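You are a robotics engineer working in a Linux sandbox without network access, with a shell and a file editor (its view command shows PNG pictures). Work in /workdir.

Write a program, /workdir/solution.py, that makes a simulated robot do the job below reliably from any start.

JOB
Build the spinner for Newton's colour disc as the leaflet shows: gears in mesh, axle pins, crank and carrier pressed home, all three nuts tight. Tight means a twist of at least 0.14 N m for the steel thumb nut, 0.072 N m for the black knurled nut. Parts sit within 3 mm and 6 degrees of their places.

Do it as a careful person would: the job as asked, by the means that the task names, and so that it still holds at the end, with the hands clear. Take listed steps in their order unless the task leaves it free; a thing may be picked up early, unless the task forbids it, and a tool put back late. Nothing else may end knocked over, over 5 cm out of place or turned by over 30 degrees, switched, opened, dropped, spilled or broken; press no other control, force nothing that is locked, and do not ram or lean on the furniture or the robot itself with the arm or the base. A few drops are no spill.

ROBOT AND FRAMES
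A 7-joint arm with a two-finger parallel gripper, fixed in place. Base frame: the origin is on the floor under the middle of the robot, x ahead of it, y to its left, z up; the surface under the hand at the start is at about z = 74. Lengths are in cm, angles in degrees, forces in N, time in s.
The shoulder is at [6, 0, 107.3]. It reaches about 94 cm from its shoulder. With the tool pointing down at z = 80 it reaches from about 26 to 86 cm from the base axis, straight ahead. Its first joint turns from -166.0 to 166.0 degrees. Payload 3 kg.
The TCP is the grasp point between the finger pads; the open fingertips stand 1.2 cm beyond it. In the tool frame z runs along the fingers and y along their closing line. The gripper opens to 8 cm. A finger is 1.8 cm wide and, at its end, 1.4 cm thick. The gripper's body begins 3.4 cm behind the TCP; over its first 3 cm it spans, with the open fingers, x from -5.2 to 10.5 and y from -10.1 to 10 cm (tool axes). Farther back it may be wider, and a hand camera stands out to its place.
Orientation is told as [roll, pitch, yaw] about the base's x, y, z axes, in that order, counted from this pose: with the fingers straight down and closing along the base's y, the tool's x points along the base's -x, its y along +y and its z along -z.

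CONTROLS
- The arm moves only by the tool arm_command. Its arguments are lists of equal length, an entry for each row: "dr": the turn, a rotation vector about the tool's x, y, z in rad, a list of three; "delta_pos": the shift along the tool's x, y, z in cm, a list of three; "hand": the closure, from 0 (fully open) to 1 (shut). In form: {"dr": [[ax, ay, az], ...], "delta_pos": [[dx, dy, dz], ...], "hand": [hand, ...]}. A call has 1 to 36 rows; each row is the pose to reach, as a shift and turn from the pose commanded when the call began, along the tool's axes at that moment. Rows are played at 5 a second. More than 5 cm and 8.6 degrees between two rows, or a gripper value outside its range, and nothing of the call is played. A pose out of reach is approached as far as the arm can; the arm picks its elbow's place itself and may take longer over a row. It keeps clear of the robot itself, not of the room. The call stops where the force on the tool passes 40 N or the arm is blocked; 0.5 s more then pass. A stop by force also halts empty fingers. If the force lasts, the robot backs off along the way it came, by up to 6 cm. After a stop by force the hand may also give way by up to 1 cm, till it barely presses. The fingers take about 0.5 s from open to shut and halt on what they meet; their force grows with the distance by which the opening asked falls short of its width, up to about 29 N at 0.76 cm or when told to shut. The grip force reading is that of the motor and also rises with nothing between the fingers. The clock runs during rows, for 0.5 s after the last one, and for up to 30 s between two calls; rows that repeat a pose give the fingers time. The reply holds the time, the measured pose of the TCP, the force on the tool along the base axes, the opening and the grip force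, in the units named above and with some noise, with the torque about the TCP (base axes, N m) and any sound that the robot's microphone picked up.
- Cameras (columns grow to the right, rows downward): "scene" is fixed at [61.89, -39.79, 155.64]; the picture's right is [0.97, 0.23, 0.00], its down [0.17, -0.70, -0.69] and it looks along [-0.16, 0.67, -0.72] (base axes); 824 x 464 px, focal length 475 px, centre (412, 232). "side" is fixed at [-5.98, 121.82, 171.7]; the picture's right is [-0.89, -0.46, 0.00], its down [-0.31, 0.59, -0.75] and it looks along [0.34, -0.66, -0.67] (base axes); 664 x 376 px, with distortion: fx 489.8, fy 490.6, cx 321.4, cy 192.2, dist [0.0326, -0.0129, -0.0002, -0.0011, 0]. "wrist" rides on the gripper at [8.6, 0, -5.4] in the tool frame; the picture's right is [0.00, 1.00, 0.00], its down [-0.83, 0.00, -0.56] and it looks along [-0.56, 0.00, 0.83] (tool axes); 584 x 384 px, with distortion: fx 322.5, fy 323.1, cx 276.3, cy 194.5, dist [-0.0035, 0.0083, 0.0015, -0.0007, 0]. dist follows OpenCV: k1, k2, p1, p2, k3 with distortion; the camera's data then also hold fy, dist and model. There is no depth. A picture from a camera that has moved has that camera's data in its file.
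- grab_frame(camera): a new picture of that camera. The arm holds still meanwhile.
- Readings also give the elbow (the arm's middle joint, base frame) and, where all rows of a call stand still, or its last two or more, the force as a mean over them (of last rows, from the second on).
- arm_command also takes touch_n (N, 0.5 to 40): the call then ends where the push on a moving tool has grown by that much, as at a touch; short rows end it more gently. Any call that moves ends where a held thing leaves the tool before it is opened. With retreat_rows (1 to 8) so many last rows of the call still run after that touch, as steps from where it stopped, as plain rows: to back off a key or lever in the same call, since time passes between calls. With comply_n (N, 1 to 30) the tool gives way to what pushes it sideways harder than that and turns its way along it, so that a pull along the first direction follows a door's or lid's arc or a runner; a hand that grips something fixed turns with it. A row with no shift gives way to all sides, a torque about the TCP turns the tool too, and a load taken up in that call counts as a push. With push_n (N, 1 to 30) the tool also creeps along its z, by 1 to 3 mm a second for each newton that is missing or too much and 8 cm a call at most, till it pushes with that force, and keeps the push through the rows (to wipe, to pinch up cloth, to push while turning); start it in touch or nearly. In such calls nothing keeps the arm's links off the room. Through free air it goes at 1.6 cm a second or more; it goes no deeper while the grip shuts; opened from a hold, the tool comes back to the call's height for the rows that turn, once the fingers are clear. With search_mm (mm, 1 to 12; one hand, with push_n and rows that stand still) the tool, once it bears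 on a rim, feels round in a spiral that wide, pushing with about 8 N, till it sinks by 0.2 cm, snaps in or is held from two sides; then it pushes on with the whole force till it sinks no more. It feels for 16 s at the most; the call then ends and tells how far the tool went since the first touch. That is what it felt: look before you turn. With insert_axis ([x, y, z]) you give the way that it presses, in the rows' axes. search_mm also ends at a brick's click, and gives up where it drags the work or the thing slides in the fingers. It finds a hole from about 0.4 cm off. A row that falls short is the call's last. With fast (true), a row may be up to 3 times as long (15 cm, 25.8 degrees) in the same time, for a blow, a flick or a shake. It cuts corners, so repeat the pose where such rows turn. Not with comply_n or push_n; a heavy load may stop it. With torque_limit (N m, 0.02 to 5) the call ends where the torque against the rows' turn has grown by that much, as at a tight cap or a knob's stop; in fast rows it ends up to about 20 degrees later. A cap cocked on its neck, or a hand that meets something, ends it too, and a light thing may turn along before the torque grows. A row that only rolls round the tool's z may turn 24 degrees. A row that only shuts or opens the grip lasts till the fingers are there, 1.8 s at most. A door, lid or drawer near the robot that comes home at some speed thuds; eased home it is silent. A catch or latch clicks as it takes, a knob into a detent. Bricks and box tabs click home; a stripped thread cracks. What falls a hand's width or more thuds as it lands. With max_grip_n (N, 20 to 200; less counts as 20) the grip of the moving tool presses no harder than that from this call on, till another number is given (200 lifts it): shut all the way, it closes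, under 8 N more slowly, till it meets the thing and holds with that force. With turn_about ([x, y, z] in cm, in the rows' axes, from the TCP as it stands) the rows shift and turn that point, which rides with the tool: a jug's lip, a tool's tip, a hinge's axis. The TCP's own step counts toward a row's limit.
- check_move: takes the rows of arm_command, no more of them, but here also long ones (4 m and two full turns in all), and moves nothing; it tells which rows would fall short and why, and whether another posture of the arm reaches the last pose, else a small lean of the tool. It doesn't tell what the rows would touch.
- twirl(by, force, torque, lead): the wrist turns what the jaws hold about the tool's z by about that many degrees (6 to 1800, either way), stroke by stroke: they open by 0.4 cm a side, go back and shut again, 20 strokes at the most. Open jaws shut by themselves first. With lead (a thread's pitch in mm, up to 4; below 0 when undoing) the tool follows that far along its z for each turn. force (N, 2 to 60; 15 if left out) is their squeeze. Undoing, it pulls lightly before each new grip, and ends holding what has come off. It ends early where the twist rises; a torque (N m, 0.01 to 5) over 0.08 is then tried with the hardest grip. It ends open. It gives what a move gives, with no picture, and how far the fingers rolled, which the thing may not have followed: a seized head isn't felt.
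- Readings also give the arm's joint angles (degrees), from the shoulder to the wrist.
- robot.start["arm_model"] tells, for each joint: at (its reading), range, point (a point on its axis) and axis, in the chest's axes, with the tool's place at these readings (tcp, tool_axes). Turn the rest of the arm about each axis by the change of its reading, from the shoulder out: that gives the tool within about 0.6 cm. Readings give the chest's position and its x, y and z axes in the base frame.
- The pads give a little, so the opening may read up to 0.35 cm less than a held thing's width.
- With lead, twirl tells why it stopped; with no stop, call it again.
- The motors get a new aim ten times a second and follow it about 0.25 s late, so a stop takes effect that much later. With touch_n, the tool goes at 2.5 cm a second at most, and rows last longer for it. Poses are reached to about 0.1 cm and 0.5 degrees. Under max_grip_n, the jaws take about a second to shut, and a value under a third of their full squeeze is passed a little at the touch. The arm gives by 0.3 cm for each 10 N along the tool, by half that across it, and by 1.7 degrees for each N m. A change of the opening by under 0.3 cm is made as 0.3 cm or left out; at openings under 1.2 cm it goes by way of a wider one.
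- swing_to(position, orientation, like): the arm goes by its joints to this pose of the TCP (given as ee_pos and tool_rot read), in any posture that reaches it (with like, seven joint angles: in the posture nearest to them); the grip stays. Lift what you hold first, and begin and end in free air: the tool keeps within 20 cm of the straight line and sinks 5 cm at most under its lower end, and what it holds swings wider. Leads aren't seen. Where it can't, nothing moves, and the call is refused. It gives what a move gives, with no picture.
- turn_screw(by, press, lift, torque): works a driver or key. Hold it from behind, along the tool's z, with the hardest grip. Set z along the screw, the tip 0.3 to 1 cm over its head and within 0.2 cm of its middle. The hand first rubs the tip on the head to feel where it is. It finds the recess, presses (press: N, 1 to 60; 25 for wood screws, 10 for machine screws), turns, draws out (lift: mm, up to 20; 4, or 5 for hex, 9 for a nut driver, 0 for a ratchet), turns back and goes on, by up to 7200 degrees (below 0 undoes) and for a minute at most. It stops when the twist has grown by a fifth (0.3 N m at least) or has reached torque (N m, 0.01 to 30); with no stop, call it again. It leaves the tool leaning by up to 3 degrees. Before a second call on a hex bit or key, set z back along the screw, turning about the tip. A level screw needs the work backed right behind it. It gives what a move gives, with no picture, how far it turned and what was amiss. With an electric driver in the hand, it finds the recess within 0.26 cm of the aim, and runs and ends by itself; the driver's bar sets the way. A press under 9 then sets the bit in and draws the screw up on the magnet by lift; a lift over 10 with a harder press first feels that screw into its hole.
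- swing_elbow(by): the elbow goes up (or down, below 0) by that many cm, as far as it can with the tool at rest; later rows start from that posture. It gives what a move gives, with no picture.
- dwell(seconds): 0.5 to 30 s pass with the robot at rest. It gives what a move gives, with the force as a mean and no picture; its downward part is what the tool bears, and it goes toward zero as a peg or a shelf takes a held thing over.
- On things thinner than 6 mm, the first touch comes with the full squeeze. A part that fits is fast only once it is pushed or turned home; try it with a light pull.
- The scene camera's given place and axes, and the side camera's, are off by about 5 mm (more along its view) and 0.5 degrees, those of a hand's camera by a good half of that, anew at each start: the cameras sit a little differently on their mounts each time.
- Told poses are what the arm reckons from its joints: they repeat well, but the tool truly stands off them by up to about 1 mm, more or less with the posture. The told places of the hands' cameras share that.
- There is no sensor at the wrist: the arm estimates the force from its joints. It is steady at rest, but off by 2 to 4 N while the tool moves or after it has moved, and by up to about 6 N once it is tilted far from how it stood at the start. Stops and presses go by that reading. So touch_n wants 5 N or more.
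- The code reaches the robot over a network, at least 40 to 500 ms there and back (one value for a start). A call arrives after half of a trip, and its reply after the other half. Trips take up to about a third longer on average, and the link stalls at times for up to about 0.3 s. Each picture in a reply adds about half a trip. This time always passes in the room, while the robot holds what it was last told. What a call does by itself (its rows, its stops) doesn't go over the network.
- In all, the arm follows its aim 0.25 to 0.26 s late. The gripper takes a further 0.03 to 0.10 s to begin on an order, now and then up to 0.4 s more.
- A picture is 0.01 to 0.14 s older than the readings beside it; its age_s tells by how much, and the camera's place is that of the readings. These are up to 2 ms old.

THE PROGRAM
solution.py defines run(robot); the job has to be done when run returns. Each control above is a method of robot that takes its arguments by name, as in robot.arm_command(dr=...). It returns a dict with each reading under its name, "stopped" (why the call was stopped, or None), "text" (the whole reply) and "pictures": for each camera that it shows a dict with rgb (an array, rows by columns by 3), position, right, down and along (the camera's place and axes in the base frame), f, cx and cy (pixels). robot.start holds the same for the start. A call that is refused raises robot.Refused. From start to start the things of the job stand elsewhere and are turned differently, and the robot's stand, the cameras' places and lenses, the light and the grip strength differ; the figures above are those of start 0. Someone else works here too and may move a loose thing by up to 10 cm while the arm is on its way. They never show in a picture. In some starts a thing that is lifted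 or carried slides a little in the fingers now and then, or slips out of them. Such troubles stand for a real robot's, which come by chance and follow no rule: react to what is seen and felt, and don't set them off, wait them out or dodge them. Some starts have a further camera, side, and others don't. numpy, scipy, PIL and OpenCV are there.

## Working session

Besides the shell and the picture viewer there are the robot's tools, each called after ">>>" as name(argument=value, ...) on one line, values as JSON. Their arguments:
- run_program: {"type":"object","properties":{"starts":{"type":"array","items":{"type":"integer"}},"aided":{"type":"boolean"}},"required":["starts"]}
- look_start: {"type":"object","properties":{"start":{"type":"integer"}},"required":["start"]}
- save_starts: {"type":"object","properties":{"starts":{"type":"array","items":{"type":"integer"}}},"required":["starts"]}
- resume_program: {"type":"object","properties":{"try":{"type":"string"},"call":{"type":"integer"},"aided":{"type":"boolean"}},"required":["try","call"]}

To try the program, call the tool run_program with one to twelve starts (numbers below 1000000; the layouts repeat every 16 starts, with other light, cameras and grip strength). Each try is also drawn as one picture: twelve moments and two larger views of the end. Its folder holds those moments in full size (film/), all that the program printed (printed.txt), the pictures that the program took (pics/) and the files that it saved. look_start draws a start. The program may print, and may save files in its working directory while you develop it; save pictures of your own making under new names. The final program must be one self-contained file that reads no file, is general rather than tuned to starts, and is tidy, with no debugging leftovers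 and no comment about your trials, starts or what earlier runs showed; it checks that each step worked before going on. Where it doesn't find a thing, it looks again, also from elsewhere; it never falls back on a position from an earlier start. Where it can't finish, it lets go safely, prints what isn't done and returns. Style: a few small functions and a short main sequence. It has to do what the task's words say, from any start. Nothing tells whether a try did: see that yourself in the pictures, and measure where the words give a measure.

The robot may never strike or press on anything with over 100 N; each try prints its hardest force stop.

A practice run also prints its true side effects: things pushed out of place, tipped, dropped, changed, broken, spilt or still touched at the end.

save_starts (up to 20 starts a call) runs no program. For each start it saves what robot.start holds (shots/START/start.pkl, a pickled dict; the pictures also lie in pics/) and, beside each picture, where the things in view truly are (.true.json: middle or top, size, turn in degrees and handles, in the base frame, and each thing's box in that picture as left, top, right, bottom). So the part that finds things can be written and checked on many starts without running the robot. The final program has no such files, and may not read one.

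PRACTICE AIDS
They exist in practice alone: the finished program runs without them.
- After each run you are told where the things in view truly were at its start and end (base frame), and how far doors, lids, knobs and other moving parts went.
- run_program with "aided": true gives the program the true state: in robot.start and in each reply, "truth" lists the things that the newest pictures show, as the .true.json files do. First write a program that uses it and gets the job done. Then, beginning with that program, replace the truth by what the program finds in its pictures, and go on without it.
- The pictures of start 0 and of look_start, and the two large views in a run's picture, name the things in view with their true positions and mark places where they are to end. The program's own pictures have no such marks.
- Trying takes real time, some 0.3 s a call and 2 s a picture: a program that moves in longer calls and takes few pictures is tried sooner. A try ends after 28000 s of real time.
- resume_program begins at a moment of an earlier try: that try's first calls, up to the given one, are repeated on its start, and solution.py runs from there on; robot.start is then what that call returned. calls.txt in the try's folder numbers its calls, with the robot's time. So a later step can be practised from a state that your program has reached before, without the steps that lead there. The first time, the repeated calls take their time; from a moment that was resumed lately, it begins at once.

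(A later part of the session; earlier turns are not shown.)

```bash
cd /workdir && cat build.sh && cat src/a_model.py src/b_vision.py
```

```text
cat src/a_model.py src/b_vision.py src/c_arm.py src/d_job.py src/z_debug.py $1 > solution.py; python3 -m py_compile solution.py
"""Builds the spinner for Newton's colour disc, step by step as the leaflet shows.

Lengths are in cm, angles in degrees. A place is (x, y, yaw) in the robot's base frame.
Heights of parts are counted from the top of the board or base that they stand on.
"""
from dataclasses import dataclass

import cv2
import numpy as np
from scipy import ndimage
from scipy.optimize import least_squares
from scipy.spatial.transform import Rotation

TABLE_Z = 74.0
BOARD_Z = TABLE_Z + 2.2
BASE_Z = TABLE_Z + 2.7
UP = np.array([0.0, 0.0, 1.0])


class Trouble(Exception):
    """A step could not be done."""


# ---------------------------------------------------------------- shapes of the kit

def turned(points, yaw):
    """Points (x, y or x, y, z) turned about the vertical."""
    out = np.array(points, float)
    c, s = np.cos(np.radians(yaw)), np.sin(np.radians(yaw))
    out[..., :2] = out[..., :2] @ np.array([[c, s], [-s, c]])
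    return out


def at(place, points, z=0.0):
    """Points (x, y, z) of a thing's own frame in the base frame."""
    return turned(points, place[2]) + [place[0], place[1], z]


def wrap(angle, period=360.0):
    return (angle + period / 2) % period - period / 2


def ring(radius, z, x=0.0, y=0.0):
    """An outline is an array of rows: a point and the direction of the edge there."""
    a = np.linspace(0, 2 * np.pi, int(np.clip(50 * radius, 16, 90)), endpoint=False)
    return np.c_[x + radius * np.cos(a), y + radius * np.sin(a), z + 0 * a, -np.sin(a), np.cos(a), 0 * a]


def line(start, end, step=0.3):
    start, way = np.array(start, float), np.subtract(end, start)
    count = max(2, int(np.linalg.norm(way) / step))
    points = start + way * (np.arange(count)[:, None] + 0.5) / count
    return np.c_[points, np.tile(way / np.linalg.norm(way), (count, 1))]


def box(half_x, half_y, z, y=0.0, step=0.3):
    corners = [(-half_x, y - half_y, z), (half_x, y - half_y, z), (half_x, y + half_y, z), (-half_x, y + half_y, z)]
    return np.vstack([line(corners[k - 1], corners[k], step) for k in range(4)])


def teeth(count, z):
    """The flanks of a gear's teeth, with a tooth along x."""
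    pitch = 0.1 * count
    foot = 0.175 if count > 20 else 0.135
    flanks = np.vstack([line((pitch + r0, side * w0, z), (pitch + r1, side * w1, z), 0.1) for side in (-1, 1)
                        for r0, w0, r1, w1 in ((-0.2, foot, 0.0, 0.13), (0.0, 0.13, 0.14, 0.07))])
    return np.vstack([np.c_[turned(flanks[:, :3], a), turned(flanks[:, 3:], a)] for a in np.arange(count) * 360 / count])


GREY, WOOD, GREEN, BLACK, STEEL, WHITE = (130, 132, 130), (155, 120, 85), (38, 60, 50), (38, 37, 40), (115, 115, 118), (175, 172, 170)
RED, YELLOW, BLUE, ORANGE, BRASS = (145, 40, 36), (165, 130, 30), (34, 60, 115), (190, 98, 36), (135, 105, 40)

STUD_X, SPINDLE_X, PIN_X = 11.0, 6.06, 2.02
BASE_RINGS = np.vstack([ring(r, 0, x) for x in (-SPINDLE_X, SPINDLE_X) for r in (1.03, 1.52)])
BASE_MARKS = np.vstack([box(14, 6, 0, step=0.6), box(5.0, 0.91, 0, y=-4.59, step=0.2)])


@dataclass
class Plate:
    """A board or the base: its half size, top, colour and the patches (x, y, radius, colour) that tell its turn."""
    name: str
    half: tuple
    z: float
    colour: tuple
    patches: list


BASE = Plate("base", (14, 6), BASE_Z, GREEN, [(-SPINDLE_X, 0, 1.4, RED), (SPINDLE_X, 0, 1.4, WHITE)]
             + [(x, -4.6, 0.9, (160, 135, 80)) for x in np.arange(-4, 4.1, 0.5)])
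GEAR_BOARD = Plate("gear board", (13, 14), BOARD_Z, WOOD, [(0, -2, 3, YELLOW), (8.5, -3, 3, BLUE), (-8.5, -3, 3, RED)]
                   + [(x, 8.5, 1.4, STEEL) for x in np.arange(-11, 11.1)])
NUT_BOARD = Plate("nut board", (12.5, 14), BOARD_Z, WOOD,
                  [(5.5, 7, 5, (90, 80, 90)), (-8, 3.4, 1.5, RED), (-7.5, 9.8, 1.7, WHITE), (6, -10.5, 1.3, BLACK),
                   (-9, -4, 1, BLACK), (-3, -4, 1, BLACK), (-9, -10.5, 1.1, STEEL), (-3, -10.5, 1.1, STEEL)])


@dataclass
class Face:
    """A level face to look for: its height, outline, points that show its colour, and the turn after which it repeats."""
    z: float
    outline: np.ndarray
    skin: np.ndarray
    colour: tuple
    period: float = 0.0


def round_face(z, radius, bore, colour):
    outline = np.vstack([ring(radius, z), ring(bore, z)]) if bore else ring(radius, z)
    return Face(z, outline, ring((radius + max(bore, 0.3)) / 2, z), colour)


def gear_face(count, z, colour):
    return Face(z, teeth(count, z), ring(0.1 * count - 0.45, z), colour, 360 / count)


def bridge_face(z):
    holes = [ring(r, z, side * x) for side in (-1, 1) for x, r in ((PIN_X, 0.32), (SPINDLE_X, 0.63), (STUD_X, 0.33))]
    skin = np.vstack([line((-12, y, z), (12, y, z), 1.0) for y in (-1, 1)])
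    return Face(z, np.vstack([box(12.3, 1.4, z)] + holes), skin, STEEL, 180)


def crank_face(z):
    nose = ring(0.88, z)
    sides = [line((-3.6, y, z), (0, y, z), 0.2) for y in (-0.88, 0.88)]
    return Face(z, np.vstack([nose[nose[:, 0] > 0]] + sides), line((-2.2, 0, z), (0.5, 0, z)), RED, 360)


def disc_face(z):
    hub = round_face(z, 1.15, 0.3, BLACK)
    return Face(z, np.vstack([hub.outline, ring(4.9, z - 0.87)]), hub.skin, BLACK)


@dataclass(eq=False)
class Part:
    name: str
    board: Plate
    home: tuple         # its place on the board
    face: Face
    bulk: list          # upright cylinders (x, radius, top) that it fills
    width: float        # where it is gripped
    grip_z: float       # height of the TCP in the grip
    seat: tuple         # its place along the base, and how much higher it sits there than on the board
    travel: float       # the way from first touch to seat


def gear(name, home, colour, seat, travel):
    return Part(name, GEAR_BOARD, home, gear_face(28, 1.6, colour), [(0, 3, 1.6), (0, 1.4, 2.7)], 2.65, 3.0, seat, travel)


PINS = [Part("axle pin", GEAR_BOARD, (x, -10.5), round_face(1.2, 0.7, 0, STEEL), [(0, 0.7, 1.2), (0, 0.3, 5.15)],
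             0.6, 2.55, (seat, 0), 1.6) for x, seat in ((-3.5, PIN_X), (-9.5, -PIN_X))]
DISC_SPINDLE = Part("disc spindle", GEAR_BOARD, (9, -10.5), gear_face(12, 2.05, WHITE), [(0, 1.4, 2.05), (0, 0.4, 7.6)],
                    0.8, 5.0, (SPINDLE_X, 0), 1.7)
SPACER = Part("spacer", GEAR_BOARD, (2.5, -10.5), round_face(0.95, 0.7, 0.33, ORANGE), [(0, 0.7, 1)],
              1.4, 1.42, (-PIN_X, 1.2), 3.95)
BLUE_GEAR = gear("blue gear", (8.5, -3), BLUE, (PIN_X, 0.4), 3.95)
YELLOW_GEAR = gear("yellow gear", (0, -2), YELLOW, (-PIN_X, 1.4), 2.95)
CRANK_SPINDLE = Part("crank spindle", GEAR_BOARD, (-8.5, -3), gear_face(28, 3.95, RED), [(0, 3, 4), (0, 0.4, 7.6)],
                     0.8, 5.5, (-SPINDLE_X, 0), 1.7)
PILLARS = [Part("pillar", NUT_BOARD, (x, -4), round_face(4.6, 0.8, 0.33, BLACK), [(0, 0.8, 4.6)],
                1.6, 4.0, (seat, 0), 6.6) for x, seat in ((-9, STUD_X), (-3, -STUD_X))]
BRIDGE = Part("bridge", GEAR_BOARD, (0, 8.5), bridge_face(1.6), [(x, 1.4, 1.6) for x in np.linspace(-11, 11, 15)],
              2.8, 1.6, (0, 3.6), 3.0)
BUSHES = [Part("bush", NUT_BOARD, (x, -4), round_face(1.35, 1.0, 0.41, BRASS), [(0, 1, 1.35)],
               2.0, 1.92, (seat, 4.65), 2.95) for x, seat in ((3, SPINDLE_X), (9, -SPINDLE_X))]
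THUMB_NUTS = [Part("thumb nut", NUT_BOARD, (x, -10.5), round_face(1.38, 1.1, 0.32, STEEL), [(0, 1.1, 1.4)],
                   2.2, 1.6, (seat, 5.2), 1.4) for x, seat in ((-9, STUD_X), (-3, -STUD_X))]
CRANK = Part("crank", NUT_BOARD, (-6.47, 3.44), crank_face(2.05), [(0, 0.9, 2.05), (-1.8, 0.9, 2.05), (-3.5, 0.8, 4.5)],
             1.8, 2.0, (-SPINDLE_X, 6.1), 1.5)
CARRIER = Part("carrier", NUT_BOARD, (-7.5, 9.8), round_face(2.2, 1.7, 0, WHITE), [(0, 1.7, 2.2), (0, 0.3, 4.7)],
               0.55, 3.55, (SPINDLE_X, 6.1), 1.5)
DISC = Part("colour disc", NUT_BOARD, (5.5, 7), disc_face(2.18), [(0, 5, 1.3), (0, 1.15, 2.2)],
            2.3, 2.65, (SPINDLE_X, 7.3), 2.5)
BLACK_NUT = Part("black nut", NUT_BOARD, (6, -10.5), round_face(1.38, 1.3, 0.32, BLACK), [(0, 1.3, 1.4)],
                 2.6, 1.6, (SPINDLE_X, 9.5), 1.3)
PARTS = [*PINS, DISC_SPINDLE, SPACER, BLUE_GEAR, YELLOW_GEAR, CRANK_SPINDLE, *PILLARS, BRIDGE, *BUSHES, *THUMB_NUTS,
         CRANK, CARRIER, DISC, BLACK_NUT]
STUDS = [(-STUD_X, 0.3, 6.6), (STUD_X, 0.3, 6.6)]


# ---------------------------------------------------------------- seeing

def balanced(image):
    """The picture without its colour cast, which is taken from its greyer half."""
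    rgb = image[::4, ::4].reshape(-1, 3)
    rgb = rgb[(rgb.min(1) > 45) & (rgb.max(1) < 250)]
    if len(rgb) < 100:
        return image
    ratios = rgb / rgb.mean(1, keepdims=True)
    greys = ratios[np.ptp(ratios, axis=1) < 0.25]
    return image / np.median(greys, axis=0) if len(greys) > 100 else image


class View:
    """A picture with its camera; mount is the camera's offset (shift, turn) from its told place."""

    def __init__(self, picture, mount=np.zeros(6)):
        self.image = balanced(picture["rgb"].astype(np.float32))
        self.lens = np.array([[picture["f"], 0, picture["cx"]], [0, picture.get("fy", picture["f"]), picture["cy"]], [0, 0, 1]])
        self.dist = np.array(picture.get("dist", np.zeros(5)), float)
        self.told_axes = Rotation.from_matrix(np.array([picture[k] for k in ("right", "down", "along")]).T).as_matrix()
        self.told_origin = np.array(picture["position"], float)
        self.set_mount(mount)

    def set_mount(self, mount):
        self.axes = self.told_axes @ Rotation.from_rotvec(mount[3:6]).as_matrix()
        self.origin = self.told_origin + self.told_axes @ mount[:3]

    def pixels(self, points):
        q = (np.asarray(points, float) - self.origin) @ self.axes
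        x, y = (np.clip(q[..., k] / np.maximum(q[..., 2], 1e-3), -2, 2) for k in (0, 1))
        k1, k2, p1, p2 = self.dist[:4]
        r = np.minimum(x * x + y * y, 2)
        gain = 1 + k1 * r + k2 * r * r
        x, y = x * gain + 2 * p1 * x * y + p2 * (r + 2 * x * x), y * gain + p1 * (r + 2 * y * y) + 2 * p2 * x * y
        return np.stack([x, y], -1) * np.diag(self.lens)[:2] + self.lens[:2, 2]

    def sees(self, pixels, margin=1.0):
        size = np.array(self.image.shape[1::-1])
        return np.all((pixels > margin) & (pixels < size - 1 - margin), axis=-1)

    def colours(self, pixels):
        return cv2.remap(self.image, pixels.astype(np.float32), None, cv2.INTER_LINEAR, borderMode=cv2.BORDER_REPLICATE)

    def from_above(self, centre, z, half, step):
        """The level plane at height z round a centre, as a picture with columns along x and rows along y."""
        ticks = np.arange(-round(half / step), round(half / step) + 1) * step
        x, y = np.meshgrid(centre[0] + ticks, centre[1] + ticks)
        pixels = self.pixels(np.stack([x, y, z + 0 * x], -1))
        return self.colours(pixels), self.sees(pixels), ticks


def tints(rgb):
    """Brightness and two colour contrasts, with strong colours toned down."""
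    r, g, b = np.moveaxis(np.log(np.asarray(rgb, np.float32) + 12), -1, 0)
    return np.stack([0.25 * (r + g + b), np.tanh(4 * (r - g)), np.tanh(3 * (g - b))], -1)


def plate_sketch(plate, step):
    """A plate and a margin of table, as seen from above."""
    x, y = np.meshgrid(*[np.arange(-round((h + 2) / step), round((h + 2) / step) + 1) * step for h in plate.half])
    sketch = np.where(((abs(x) < plate.half[0]) & (abs(y) < plate.half[1]))[..., None], plate.colour, GREY)
    for px, py, radius, colour in plate.patches:
        sketch[np.hypot(x - px, y - py) < radius] = colour
    return cv2.GaussianBlur(tints(sketch), (0, 0), 1.0)


def spot_plate(view, plate, centre, half, step=0.6):
    """The rough place of a plate in a view, and how well it matches (0 to 1)."""
    top, seen, ticks = view.from_above(centre, plate.z, half, step / 2)
    top[~seen] = np.median(view.image, axis=(0, 1))
    top = cv2.GaussianBlur(tints(top), (0, 0), 1.5)[::2, ::2]
    sketch, middle = plate_sketch(plate, step), (len(top) - 1) / 2
    best = (None, 0.0)
    for yaw in range(0, 360, 5):
        level = cv2.warpAffine(top, cv2.getRotationMatrix2D((middle, middle), yaw, 1), top.shape[:2])
        _, score, _, corner = cv2.minMaxLoc(cv2.matchTemplate(level, sketch, cv2.TM_CCOEFF_NORMED))
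        if score > best[1]:
            offset = (corner + (np.array(sketch.shape[1::-1]) - 1) / 2 - middle) * step
            best = (np.r_[centre[:2] + turned(offset, yaw), yaw], score)
    return best


def stamp(points, weights, step):
    """Weighted points (x, y) as a filter kernel."""
    half = int(np.abs(points).max() / step) + 2
    kernel = np.zeros((2 * half + 1, 2 * half + 1), np.float32)
    cells = np.rint(points / step).astype(int) + half
    np.add.at(kernel, (cells[:, 1], cells[:, 0]), weights / len(points))
    return kernel


def edge_field(top):
    """For each cell the doubled direction of its colour edge as a vector, of length 1 at a clear edge."""
    soft = cv2.GaussianBlur(np.log(top + 15), (0, 0), 0.9)
    gx, gy = (cv2.Sobel(soft, cv2.CV_32F, *order) / 8 for order in ((1, 0), (0, 1)))
    power = (gx * gx + gy * gy).sum(-1) + 0.04 ** 2
    return (gy * gy - gx * gx).sum(-1) / power, -2 * (gx * gy).sum(-1) / power


def match_face(view, face, z, centre, reach, yaws=(0,)):
    """The best place for a face within reach of a centre, when its part stands at height z, and its score."""
    level = z + face.z
    step = float(np.clip(np.linalg.norm(view.origin - [*centre[:2], level]) / view.lens[0, 0], 0.035, 0.15))
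    top, seen, ticks = view.from_above(centre, level, reach + np.abs(face.outline[:, :2]).max() + 0.6, step)
    field = [part * seen for part in edge_field(top)]
    likeness = np.exp(-((tints(top) - tints(face.colour)) ** 2 * [1.2, 2.5, 2.5]).sum(-1)) * seen
    outside = np.hypot(*np.meshgrid(ticks, ticks)) > reach
    best = (np.r_[centre[:2], 0], -1.0)
    for yaw in yaws:
        points = at((*centre[:2], yaw), face.outline[:, :3], z) - view.origin
        points = (view.origin + points * (level - view.origin[2]) / points[:, 2:])[:, :2] - centre[:2]
        doubled = 2 * (np.arctan2(face.outline[:, 4], face.outline[:, 3]) + np.radians(yaw))
        edges = sum(cv2.filter2D(f, -1, stamp(points, w(doubled), step)) for f, w in zip(field, (np.cos, np.sin)))
        colour = cv2.filter2D(likeness.astype(np.float32), -1, stamp(turned(face.skin[:, :2], yaw), 1.0, step))
        scores = np.where(outside, -1, edges * np.sqrt(np.maximum(colour, 0)))
        row, column = np.unravel_index(scores.argmax(), scores.shape)
        if scores[row, column] > best[1]:
            best = (np.array([centre[0] + ticks[column], centre[1] + ticks[row], yaw]), float(scores[row, column]))
    return best


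def nearest_edges(view, outline, place, z, window):
    """For each outline point: the strongest edge across it within a window of pixels, the normal, and if there is one."""
    points = at(place, outline[:, :3], z)
    pixels = view.pixels(points)
    along = view.pixels(points + 0.01 * turned(outline[:, 3:], place[2])) - pixels
    along /= np.linalg.norm(along, axis=1, keepdims=True) + 1e-12
    across = np.c_[along[:, 1], -along[:, 0]]
    offsets = np.arange(-window - 2, window + 2.01, 0.25)
    grid = pixels[:, None] + across[:, None] * offsets[None, :, None]
    profile = sum(view.colours(grid + k * along[:, None]) for k in (-0.7, 0, 0.7)) / 3
    slope = 4 * np.linalg.norm(ndimage.gaussian_filter1d(profile, 2.5, axis=1, order=1), axis=2)[:, 7:-7]
    peak, rows = slope[:, 1:-1].argmax(1) + 1, np.arange(len(points))
    before, here, after = (slope[rows, peak + k] for k in (-1, 0, 1))
    shift = offsets[7:-7][peak] + 0.25 * np.clip((before - after) / np.minimum(2 * (before - 2 * here + after), -1e-6), -1, 1)
    good = (here >= np.maximum(before, after)) & (here > 3) & view.sees(pixels, window + 2)
    return pixels + across * shift[:, None], across, good


def misfit(view, outline, place, z, edges):
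    pixels, across, good = edges
    return ((view.pixels(at(place, outline[:, :3], z)) - pixels) * across).sum(1)[good]


def fit_outline(view, outline, place, z, windows=(2, 1.5)):
    """A place refined on the edges of an outline, and the share of the outline that lies on edges."""
    place = np.array(place, float)
    for window in windows:
        edges, start = nearest_edges(view, outline, place, z, window), place
        place = least_squares(lambda p: np.r_[misfit(view, outline, p, z, edges), (p - start) * [1, 1, 0.2]],
                              start, loss="cauchy", f_scale=window / 4).x
    return place, float(np.sum(abs(misfit(view, outline, place, z, edges)) < 0.8)) / len(outline)


def find_face(view, face, z, centre, reach, yaws=None):
    """The exact place of a face near a centre, and its score."""
    if yaws is None:
        yaws = np.arange(0, face.period, min(face.period / 8, 4)) if face.period else (0,)
    place, score = match_face(view, face, z, np.asarray(centre, float), reach, yaws)
    return fit_outline(view, face.outline, place, z)[0], score


def fit_mount(views, place):
    """The hand camera's offset and the base's place that agree best with views of the bare base."""
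    outline, guess = np.vstack([BASE_RINGS, BASE_MARKS]), np.r_[np.zeros(6), place]
    own = [fit_outline(v, outline, match_base(v, place, 1.5, 3)[0], BASE_Z, (4, 2, 1.5))[0] for v in views]
    edges = [nearest_edges(v, outline, p, BASE_Z, 1.5) for v, p in zip(views, own)]

    def errors(values):
        for view in views:
            view.set_mount(values[:6])
        return np.concatenate([misfit(v, outline, values[6:], BASE_Z, e) for v, e in zip(views, edges)]
                              + [values[:3] / 0.5, values[3:6] / 0.005])
    for scale in (5, 1, 0.3):
        fit = least_squares(errors, guess, loss="cauchy", f_scale=scale, x_scale="jac")
        guess = fit.x
    return guess[:6], guess[6:], float(np.median(abs(fit.fun)))


def match_base(view, place, reach, turn):
    """The base's place by its rim and label, within a reach and a turn of where it was."""
    skin = np.vstack([line((-13, y, 0), (13, y, 0), 1.0) for y in (-3.3, 4.5)])
    return match_face(view, Face(0, BASE_MARKS, skin, GREEN), BASE_Z, place, reach, place[2] + np.arange(-turn, turn + 0.1, 0.5))
```

```bash
cd /workdir && cat src/c_arm.py src/d_job.py src/z_debug.py
```

```text
# ---------------------------------------------------------------- moving

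FINGERS_DOWN = np.diag([-1.0, 1.0, -1.0])
FINGERTIP = 1.25
FULL_STRETCH = 70.8         # from the shoulder to the wrist, with the elbow still a little bent
WRIST_TURNS = (-100, 190)   # the hand's yaw against its bearing from the shoulder


def tool_axes(yaw, lean):
    """The tool's axes; with a lean above 0 the fingers point towards the camera's side."""
    return Rotation.from_euler("xyz", [0, lean, yaw], degrees=True).as_matrix() @ FINGERS_DOWN


def heading(yaw):
    return turned([1.0, 0.0, 0.0], yaw)


def clearance(points, tcp, axes, opening):
    """The least distance from points to the hand: fingers, body, the block behind it, camera and its bracket."""
    gap = opening / 2
    boxes = np.array([[(-0.9, gap, -0.7), (0.9, gap + 1.4, FINGERTIP)], [(-1.1, gap, -3.5), (1.1, gap + 2.4, -0.7)],
                      [(-2.1, 0, -6), (2.1, 10.2, -3.5)], [(-3, 0, -12), (3, 10.4, -6)], [(-5.2, 0, -8.2), (0, 1.7, -4.7)],
                      [(7.2, 0, -8.5), (10.9, 1.5, -4.8)], [(0, 0, -10), (8, 0.7, -6.5)]])
    local = (points - tcp) @ axes
    local[:, 1] = abs(local[:, 1])
    beyond = np.maximum(np.maximum(boxes[:, None, 0] - local, local - boxes[:, None, 1]), 0)
    return np.linalg.norm(beyond, axis=2).min()


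class Arm:
    """The robot's arm, moved by absolute poses: a position, a yaw and a lean."""

    def __init__(self, robot):
        self.robot = robot
        self.shoulder = np.add(robot.start["chest position"], robot.start["arm_model"]["point"][0])
        self.hand = 1 - robot.start["opening"] / 8
        self.mount = np.zeros(6)
        self.read(robot.start)
        self.aim_here()

    def read(self, reply):
        self.reply = reply
        self.position = np.array(reply["ee_pos"], float)
        self.axes = Rotation.from_euler("xyz", reply["tool_rot"], degrees=True).as_matrix() @ FINGERS_DOWN
        self.force = np.array(reply["wrist_force"], float)
        self.opening = reply["opening"]

    def aim_here(self):
        """Takes the measured pose as the commanded one."""
        self.aim, self.aim_axes = self.position.copy(), self.axes.copy()
        _, self.lean, yaw = self.reply["tool_rot"]
        self.yaw = self.unwound(yaw, self.position)

    def bearing(self, position):
        return np.degrees(np.arctan2(position[1] - self.shoulder[1], position[0] - self.shoulder[0]))

    def unwound(self, yaw, position):
        """The same yaw, counted so that the wrist gets there without passing its stop."""
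        middle = self.bearing(position) + np.mean(WRIST_TURNS)
        return middle + wrap(yaw - middle)

    def stretch(self, position, yaw=0.0, lean=0.0):
        """The distance from the shoulder to the wrist for a pose."""
        along = tool_axes(yaw, lean)[:, 2]
        way = position - 20.72 * along - self.shoulder
        return np.hypot(way @ along, np.linalg.norm(np.cross(way, along)) - 8.8)

    def reaches(self, position, yaw, lean):
        turn = self.unwound(yaw, position) - self.bearing(position)
        return WRIST_TURNS[0] <= turn <= WRIST_TURNS[1] and self.stretch(position, yaw, lean) <= FULL_STRETCH

    def play(self, poses, **options):
        """Plays poses (position, axes) as rows; tells whether they ran to their end."""
        self.read(self.robot.arm_command(
            dr=[Rotation.from_matrix(self.aim_axes.T @ axes).as_rotvec().tolist() for _, axes in poses],
            delta_pos=[((position - self.aim) @ self.aim_axes).tolist() for position, _ in poses],
            hand=[self.hand] * len(poses), **options))
        stopped = self.reply["stopped"]
        if stopped and "row's line" in stopped:
            way = poses[-1][0] - self.aim
            self.aim = self.aim + way * ((self.position - self.aim) @ way) / max(way @ way, 1e-9)
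        elif stopped or "push_n" in options:
            self.aim, self.aim_axes = self.position.copy(), self.axes.copy()
        else:
            self.aim, self.aim_axes = poses[-1]
        return not stopped

    def move(self, position=None, yaw=None, lean=None, step=4.0, rest=0, **options):
        """Goes straight to a pose, by so many cm a row; tells whether it got there without a stop."""
        position = self.aim if position is None else np.array(position, float)
        start = np.r_[self.aim, self.yaw, self.lean]
        end = np.r_[position, self.yaw if yaw is None else self.unwound(yaw, position), self.lean if lean is None else lean]
        count = int(max(np.linalg.norm(end[:3] - start[:3]) / step, np.linalg.norm(end[3:] - start[3:]) / 7.5)) + 1
        rows = [start + (end - start) * min(k / count, 1) for k in range(1, count + rest + 1)]
        size = 22 if abs(end[3] - start[3]) > 150 else 36
        for first in range(0, len(rows), size):
            if not self.play([(row[:3], tool_axes(*row[3:])) for row in rows[first:first + size]], **options):
                return False
            self.yaw, self.lean = rows[first:first + size][-1][3:]
        return True

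    def travel(self, position, yaw=None, lean=None, **options):
        """A move through free air."""
        if not self.move(position, yaw, lean, **options):
            self.aim_here()
            raise Trouble("the arm was stopped on its way: " + self.reply["stopped"])

    def settle(self, position):
        """Corrects what the joints' friction leaves of a free move, and counts from there on."""
        wanted = tool_axes(self.yaw, self.lean)
        for _ in range(4):
            miss, twist = position - self.position, wanted @ self.axes.T
            if np.linalg.norm(miss[:2]) < 0.035 and abs(miss[2]) < 0.07 and Rotation.from_matrix(twist).magnitude() < 0.005:
                break
            self.play([(self.aim + miss, twist @ self.aim_axes)])
        self.aim, self.aim_axes = np.array(position, float), wanted

    def push(self, force, rows=8, **options):
        """Presses straight down with a force."""
        self.play([(self.aim, self.aim_axes)] * rows, push_n=force, insert_axis=(-UP @ self.aim_axes).tolist(), **options)

    def open_to(self, width):
        """Sets the opening for the next move."""
        self.hand = float(np.clip(1 - width / 8, 0, 1))

    def grip(self, width):
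        self.open_to(width)
        self.move(rest=1)

    def look(self):
        return View(self.robot.grab_frame(camera="wrist")["pictures"]["wrist"], self.mount)


# ---------------------------------------------------------------- the work

LOOK_Z = TABLE_Z + 15.5     # the empty hand clears everything here
CARRY_Z = TABLE_Z + 20.0    # and here a held part does
FOUND = 0.36                # the score from which a face counts as seen
MATES = {BLUE_GEAR: (DISC_SPINDLE, DISC_SPINDLE.face), YELLOW_GEAR: (BLUE_GEAR, gear_face(12, 2.7, BLUE)),
         CRANK_SPINDLE: (YELLOW_GEAR, gear_face(12, 2.7, YELLOW))}


def bulk_points(bulk, place, z):
    """Points on the upper rims and walls of upright cylinders."""
    return np.vstack([at(place, ring(r, top - drop, x)[::3, :3], z) for x, radius, top in bulk
                      for r, drop in ((radius, 0), (radius / 2, 0), (radius, 0.6), (radius, 1.3), (radius, 2.2))])


class Bench:
    """What is known of the bench: the places of the plates, of the loose parts and which parts are fitted."""

    def __init__(self, robot):
        self.robot, self.arm = robot, Arm(robot)
        self.places, self.loose, self.fitted = {}, {}, []

    @property
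    def base(self):
        return self.places[BASE.name]

    def seat_of(self, part):
        return at(self.base, [part.seat[0], 0, part.seat[1]], BASE_Z)

    def obstacles(self, without):
        clouds = [bulk_points(STUDS, self.base, BASE_Z)]
        clouds += [bulk_points(p.bulk, place, z) for p, (place, z) in self.loose.items() if p is not without]
        for part in self.fitted:
            x, y, z = self.seat_of(part)
            clouds.append(bulk_points(part.bulk, (x, y, self.base[2]), z))
        return np.vstack(clouds)

    def best_pose(self, part, tcp, yaws, leans):
        """Of these yaws and leans, the ones that reach a point with the most room and the least lean."""
        points = self.obstacles(part)
        points = np.vstack([points[np.linalg.norm(points - tcp, axis=1) < 16], tcp + 50 * UP])
        poses = [(yaw, lean) for yaw in yaws for lean in leans
                 if self.arm.reaches(tcp, yaw, lean) and self.arm.reaches(np.r_[tcp[:2], LOOK_Z], yaw, lean)]
        if not poses:
            raise Trouble(f"the {part.name} is out of reach")

        def merit(pose):
            room = clearance(points, tcp, tool_axes(*pose), part.width + 1.2)
            turn = abs(self.arm.unwound(pose[0], tcp) - self.arm.bearing(tcp) - 20)
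            return 40 * min(room, 0.5) + 4 * min(room, 1.3) - abs(pose[1]) * (1 if pose[1] > 0 else 1.3) - turn / 100
        return max(poses, key=merit)


def overview(arm, bearing, distance=42):
    arm.travel(np.r_[arm.shoulder[:2] + distance * heading(bearing)[:2], TABLE_Z + 36], bearing, 0)
    return arm.look()


def survey(bench):
    """Finds the base and both boards, looking round from the bearing at which the fixed camera shows the base."""
    arm = bench.arm
    arm.open_to(8)
    first = arm.bearing(spot_plate(View(bench.robot.start["pictures"]["scene"]), BASE, arm.shoulder, 110)[0])
    best = {}
    for turn in (0, 30, -30, 60, -60, 90, -90):
        view = overview(arm, np.clip(first + turn, -150, 150))
        for plate in (BASE, GEAR_BOARD, NUT_BOARD):
            found = spot_plate(view, plate, arm.shoulder + 65 * heading(arm.yaw), 45)
            best[plate.name] = max(best.get(plate.name, found), found, key=lambda f: f[1])
        LOG("survey", turn, *[f"{n} {p} {s:.2f}" for n, (p, s) in best.items()])
        if turn < 0 and min(score for _, score in best.values()) > 0.62:
            break
    else:
        raise Trouble("the base and the two boards were not all found")
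    bench.places = {name: place for name, (place, _) in best.items()}
    for part in PARTS:
        board = bench.places[part.board.name]
        bench.loose[part] = (np.r_[at(board, [*part.home, 0])[:2], board[2]], BOARD_Z)


def calibrate(bench):
    """Learns how the hand camera sits on its mount from turning it over the base."""
    arm, views = bench.arm, []
    bearing = arm.bearing(bench.base)
    spot = bench.base[:2] - max(0, np.linalg.norm(bench.base[:2] - arm.shoulder[:2]) - 77) * heading(bearing)[:2]
    for turn, z in ((-70, CARRY_Z + 4), (-70, LOOK_Z), (20, LOOK_Z), (110, LOOK_Z), (170, LOOK_Z), (110, CARRY_Z + 4)):
        arm.travel(np.r_[spot, z], bearing + turn, 0, rest=1)
        views.append(arm.look())
    place, score = match_base(views[0], bench.base, 3, 6)
    arm.mount, bench.places[BASE.name], error = fit_mount(views, place)
    LOG("mount", arm.mount[:3], np.degrees(arm.mount[3:]), bench.base, score, error)
    if error > 0.5:
        raise Trouble("the hand camera could not be calibrated on the base")


def track_base(bench, view):
    """Brings the base's place up to date from a view."""
    place, score = match_base(view, bench.base, 0.8, 1)
    place, share = fit_outline(view, np.vstack([BASE_RINGS, BASE_MARKS]), place, BASE_Z)
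    LOG("  base", place, place - bench.base, f"{score:.2f} {share:.2f}")
    bench.places[BASE.name] = place


def grip_yaws(part, yaw):
    """The hand's yaws at which a part that is turned so can be gripped."""
    step = {BRIDGE: 180, CRANK: 180, BLUE_GEAR: 30, YELLOW_GEAR: 30}.get(part, 15)
    return yaw + np.arange(0, 360, step)


def locate(bench, part):
    """Looks at a loose part from above, and notes its exact place."""
    arm = bench.arm
    for _ in range(3):
        place, z = bench.loose[part]
        yaw, lean = bench.best_pose(part, np.r_[place[:2], z + part.grip_z], grip_yaws(part, place[2]), np.arange(-40, 41, 4))
        arm.open_to(8)
        arm.travel(np.r_[place[:2], LOOK_Z], yaw, lean, rest=1)
        yaws = place[2] + np.arange(-8, 8.1) if part.face.period > 90 else None
        found, score = find_face(arm.look(), part.face, z, place, 2.5, yaws)
        LOG(part.name, "seen", found, found - place, f"{score:.2f} yaw {yaw:.0f} lean {lean}")
        if score < FOUND:
            raise Trouble(f"the {part.name} was not found")
        if part.face.period:
            found[2] = place[2] + wrap(found[2] - place[2], part.face.period)
        bench.loose[part] = (np.r_[found[:2], found[2] if part.face.period else place[2]], z)
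        if np.linalg.norm(found[:2] - place[:2]) < 1.5:
            return yaw + bench.loose[part][0][2] - place[2], lean
    raise Trouble(f"the {part.name} does not stay in place")


@dataclass
class Hold:
    """How a part sits in the fingers: ahead of the TCP along the hand's heading, below it, and turned against the hand."""
    ahead: float
    below: float
    turn: float


def pick(bench, part):
    arm = bench.arm
    yaw, lean = locate(bench, part)
    place, z = bench.loose[part]
    tcp = np.r_[place[:2], z + part.grip_z + corner_drop(lean)]
    arm.open_to(part.width + 1.2)
    arm.travel(tcp + 3 * UP, yaw, lean)
    arm.travel(tcp, step=0.6, touch_n=12)
    arm.settle(tcp)
    arm.grip(0)
    hold = Hold((place[:2] - arm.position[:2]) @ heading(yaw)[:2], arm.position[2] - z, place[2] - yaw)
    LOG("  grip", arm.opening, arm.force, hold)
    if abs(arm.opening - part.width) > 0.3:
        raise Trouble(f"the {part.name} is not in the fingers")
    arm.travel(tcp + 2.2 * UP, step=0.6)
    arm.travel(np.r_[tcp[:2], CARRY_Z])
    del bench.loose[part]
    return hold


def corner_drop(lean):
    """How much lower a leaning finger ends than an upright one."""
    a = np.radians(abs(lean))
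    return FINGERTIP * (np.cos(a) - 1) + 0.9 * np.sin(a)


def check_hold(bench, part, hold, view):
    arm = bench.arm
    yaw = arm.reply["tool_rot"][2]
    place = np.r_[arm.position[:2] + hold.ahead * heading(yaw)[:2], yaw + hold.turn]
    yaws = place[2] + np.arange(-6, 6.1) if part.face.period else (0,)
    found, score = find_face(view, part.face, arm.position[2] - hold.below, place, 1.0, yaws)
    LOG("  in hand", turned(found[:2] - place[:2], -yaw), f"{found[2] - place[2] if part.face.period else 0:.2f} score {score:.2f} open {arm.opening}")
    if part.face.period and score > FOUND:
        hold.turn += found[2] - place[2]


def mesh_yaw(bench, part, view):
    """The turn at which a gear's tooth points into a gap of the pinion that it is to mesh with."""
    mate, face = MATES[part]
    seat = bench.seat_of(mate)
    found, score = find_face(view, face, seat[2], seat, 0.4)
    LOG("  mate", found[:2] - seat[:2], wrap(found[2] - bench.base[2] + 15, 30), score)
    return bench.base[2] - wrap(found[2] - bench.base[2] + 15, 30) * 12 / 28


def present(bench, part, hold):
    """Carries a held part to just over its seat; gives the TCP's place when it is home."""
    arm = bench.arm
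    yaws = {BRIDGE: grip_yaws(part, bench.base[2]), CRANK: [bench.base[2] - hold.turn]}.get(part, bench.base[2] + np.arange(0, 360, 15))
    seat = bench.seat_of(part)
    yaw, lean = bench.best_pose(part, seat + hold.below * UP, yaws, [arm.lean])
    arm.travel(np.r_[seat[:2], CARRY_Z], yaw, lean)
    arm.travel(np.r_[seat[:2], max(LOOK_Z, seat[2] + hold.below + part.travel + 1)], rest=1)
    view = arm.look()
    track_base(bench, view)
    check_hold(bench, part, hold, view)
    if part in MATES:
        yaw += wrap(bench.mesh - yaw - hold.turn, part.face.period)
    elif part is BRIDGE:
        yaw += wrap(bench.base[2] - yaw - hold.turn, 180)
    goal = bench.seat_of(part) - hold.ahead * heading(yaw) + hold.below * UP
    over = goal + (part.travel + 0.35) * UP
    arm.travel(over, yaw, step=1.5)
    arm.settle(over)
    return goal


def slide_on(arm, part, goal):
    """Lowers a held part onto its seat, feeling for the way where it catches."""
    for attempt in range(5):
        arm.move(np.r_[arm.aim[:2], goal[2] - 0.2], step=0.25, touch_n=7)
        gap = arm.position[2] - goal[2]
        LOG("  lower", arm.position - goal, arm.force, SAID(arm))
        if gap < 0.12:
            return
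        arm.push(12, rows=4, search_mm=3)
        LOG("  search", arm.position - goal, arm.force, SAID(arm))
    raise Trouble(f"the {part.name} does not go onto its seat")


def press_on(arm, part, goal):
    """Enters a held part into a tight fit and presses it home."""
    arm.move(np.r_[arm.aim[:2], goal[2] - 0.2], step=0.2, touch_n=7)
    LOG("  lower", arm.position - goal, arm.force, SAID(arm))
    if arm.position[2] - goal[2] > part.travel - 0.25:
        arm.push(12, rows=4, search_mm=3)
        LOG("  search", arm.position - goal, arm.force, SAID(arm))
    arm.push(30, rows=12)
    LOG("  press", arm.position - goal, arm.force, SAID(arm))


def screw_on(arm, part, goal):
    arm.move(np.r_[arm.aim[:2], goal[2] - 0.2], step=0.2, touch_n=6)
    LOG("  lower", arm.position - goal, arm.force, SAID(arm))
    for _ in range(4):
        arm.read(arm.robot.twirl(by=1800, force=25, torque=0.1 if part is BLACK_NUT else 0.19, lead=1.0))
        LOG("  twirl", arm.position - goal, arm.force, SAID(arm))
        arm.aim_here()
        if arm.reply["stopped"]:
            break
    arm.lean = 0


def let_go(bench, part):
    arm = bench.arm
    arm.grip(part.width + 1.2)
    arm.travel(arm.aim + 2.5 * UP, step=1)
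    arm.open_to(8)
    arm.travel(np.r_[arm.aim[:2], max(LOOK_Z, bench.seat_of(part)[2] + 11)], rest=1)


def inspect(bench, part):
    view = bench.arm.look()
    track_base(bench, view)
    seat = bench.seat_of(part)
    yaws = bench.base[2] + np.arange(-10, 10.1) if part.face.period > 90 else None
    found, score = find_face(view, part.face, seat[2], seat, 1.0, yaws)
    LOG("  seated", turned(found[:2] - seat[:2], -bench.arm.yaw), f"{score:.2f}")
    bench.fitted.append(part)


def fit(bench, part):
    if part in MATES:
        seat = bench.seat_of(MATES[part][0])
        bench.arm.travel(np.r_[seat[:2], LOOK_Z], rest=1)
        bench.mesh = mesh_yaw(bench, part, bench.arm.look())
    hold = pick(bench, part)
    goal = present(bench, part, hold)
    join = press_on if part in (*PINS, CRANK, CARRIER) else screw_on if part in (*THUMB_NUTS, BLACK_NUT) else slide_on
    join(bench.arm, part, goal)
    let_go(bench, part)
    inspect(bench, part)


def run(robot):
    bench = Bench(robot)
    try:
        survey(bench)
        calibrate(bench)
        for part in PARTS:
            fit(bench, part)
    except Trouble as trouble:
        print("Not done:", trouble)


np.set_printoptions(precision=2, suppress=True, linewidth=200)
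_LOG = open("log.txt", "w")
def LOG(*a):
    print(*[round(x, 2) if isinstance(x, float) else x for x in a], file=_LOG, flush=True)
def SAID(arm):
    skip = ('time_s','ee_pos','tool_rot','wrist_force','wrist_torque','opening','finger_force','joint angles','elbow',"joints allow a turn about the tool's z of",'chest position','chest axes','mean force','mean torque')
    t = " | ".join(l for l in arm.reply["text"].split("\n") if l.split(":")[0] not in skip)
    for a, b in (("the force on the tool changed by as much as was asked; the commanded pose now lies on the row's line, as far along as the tool got", "touch"), ("; the commanded pose is now the measured one", ""), ("the tool went since the first touch", "went"), ("stopped in row", "stop")):
        t = t.replace(a, b)
    return f"t={arm.reply['time_s']} {t}"
Hold.__repr__ = lambda s: f"hold({s.ahead:.2f},{s.below:.2f},{s.turn:.1f})"
```

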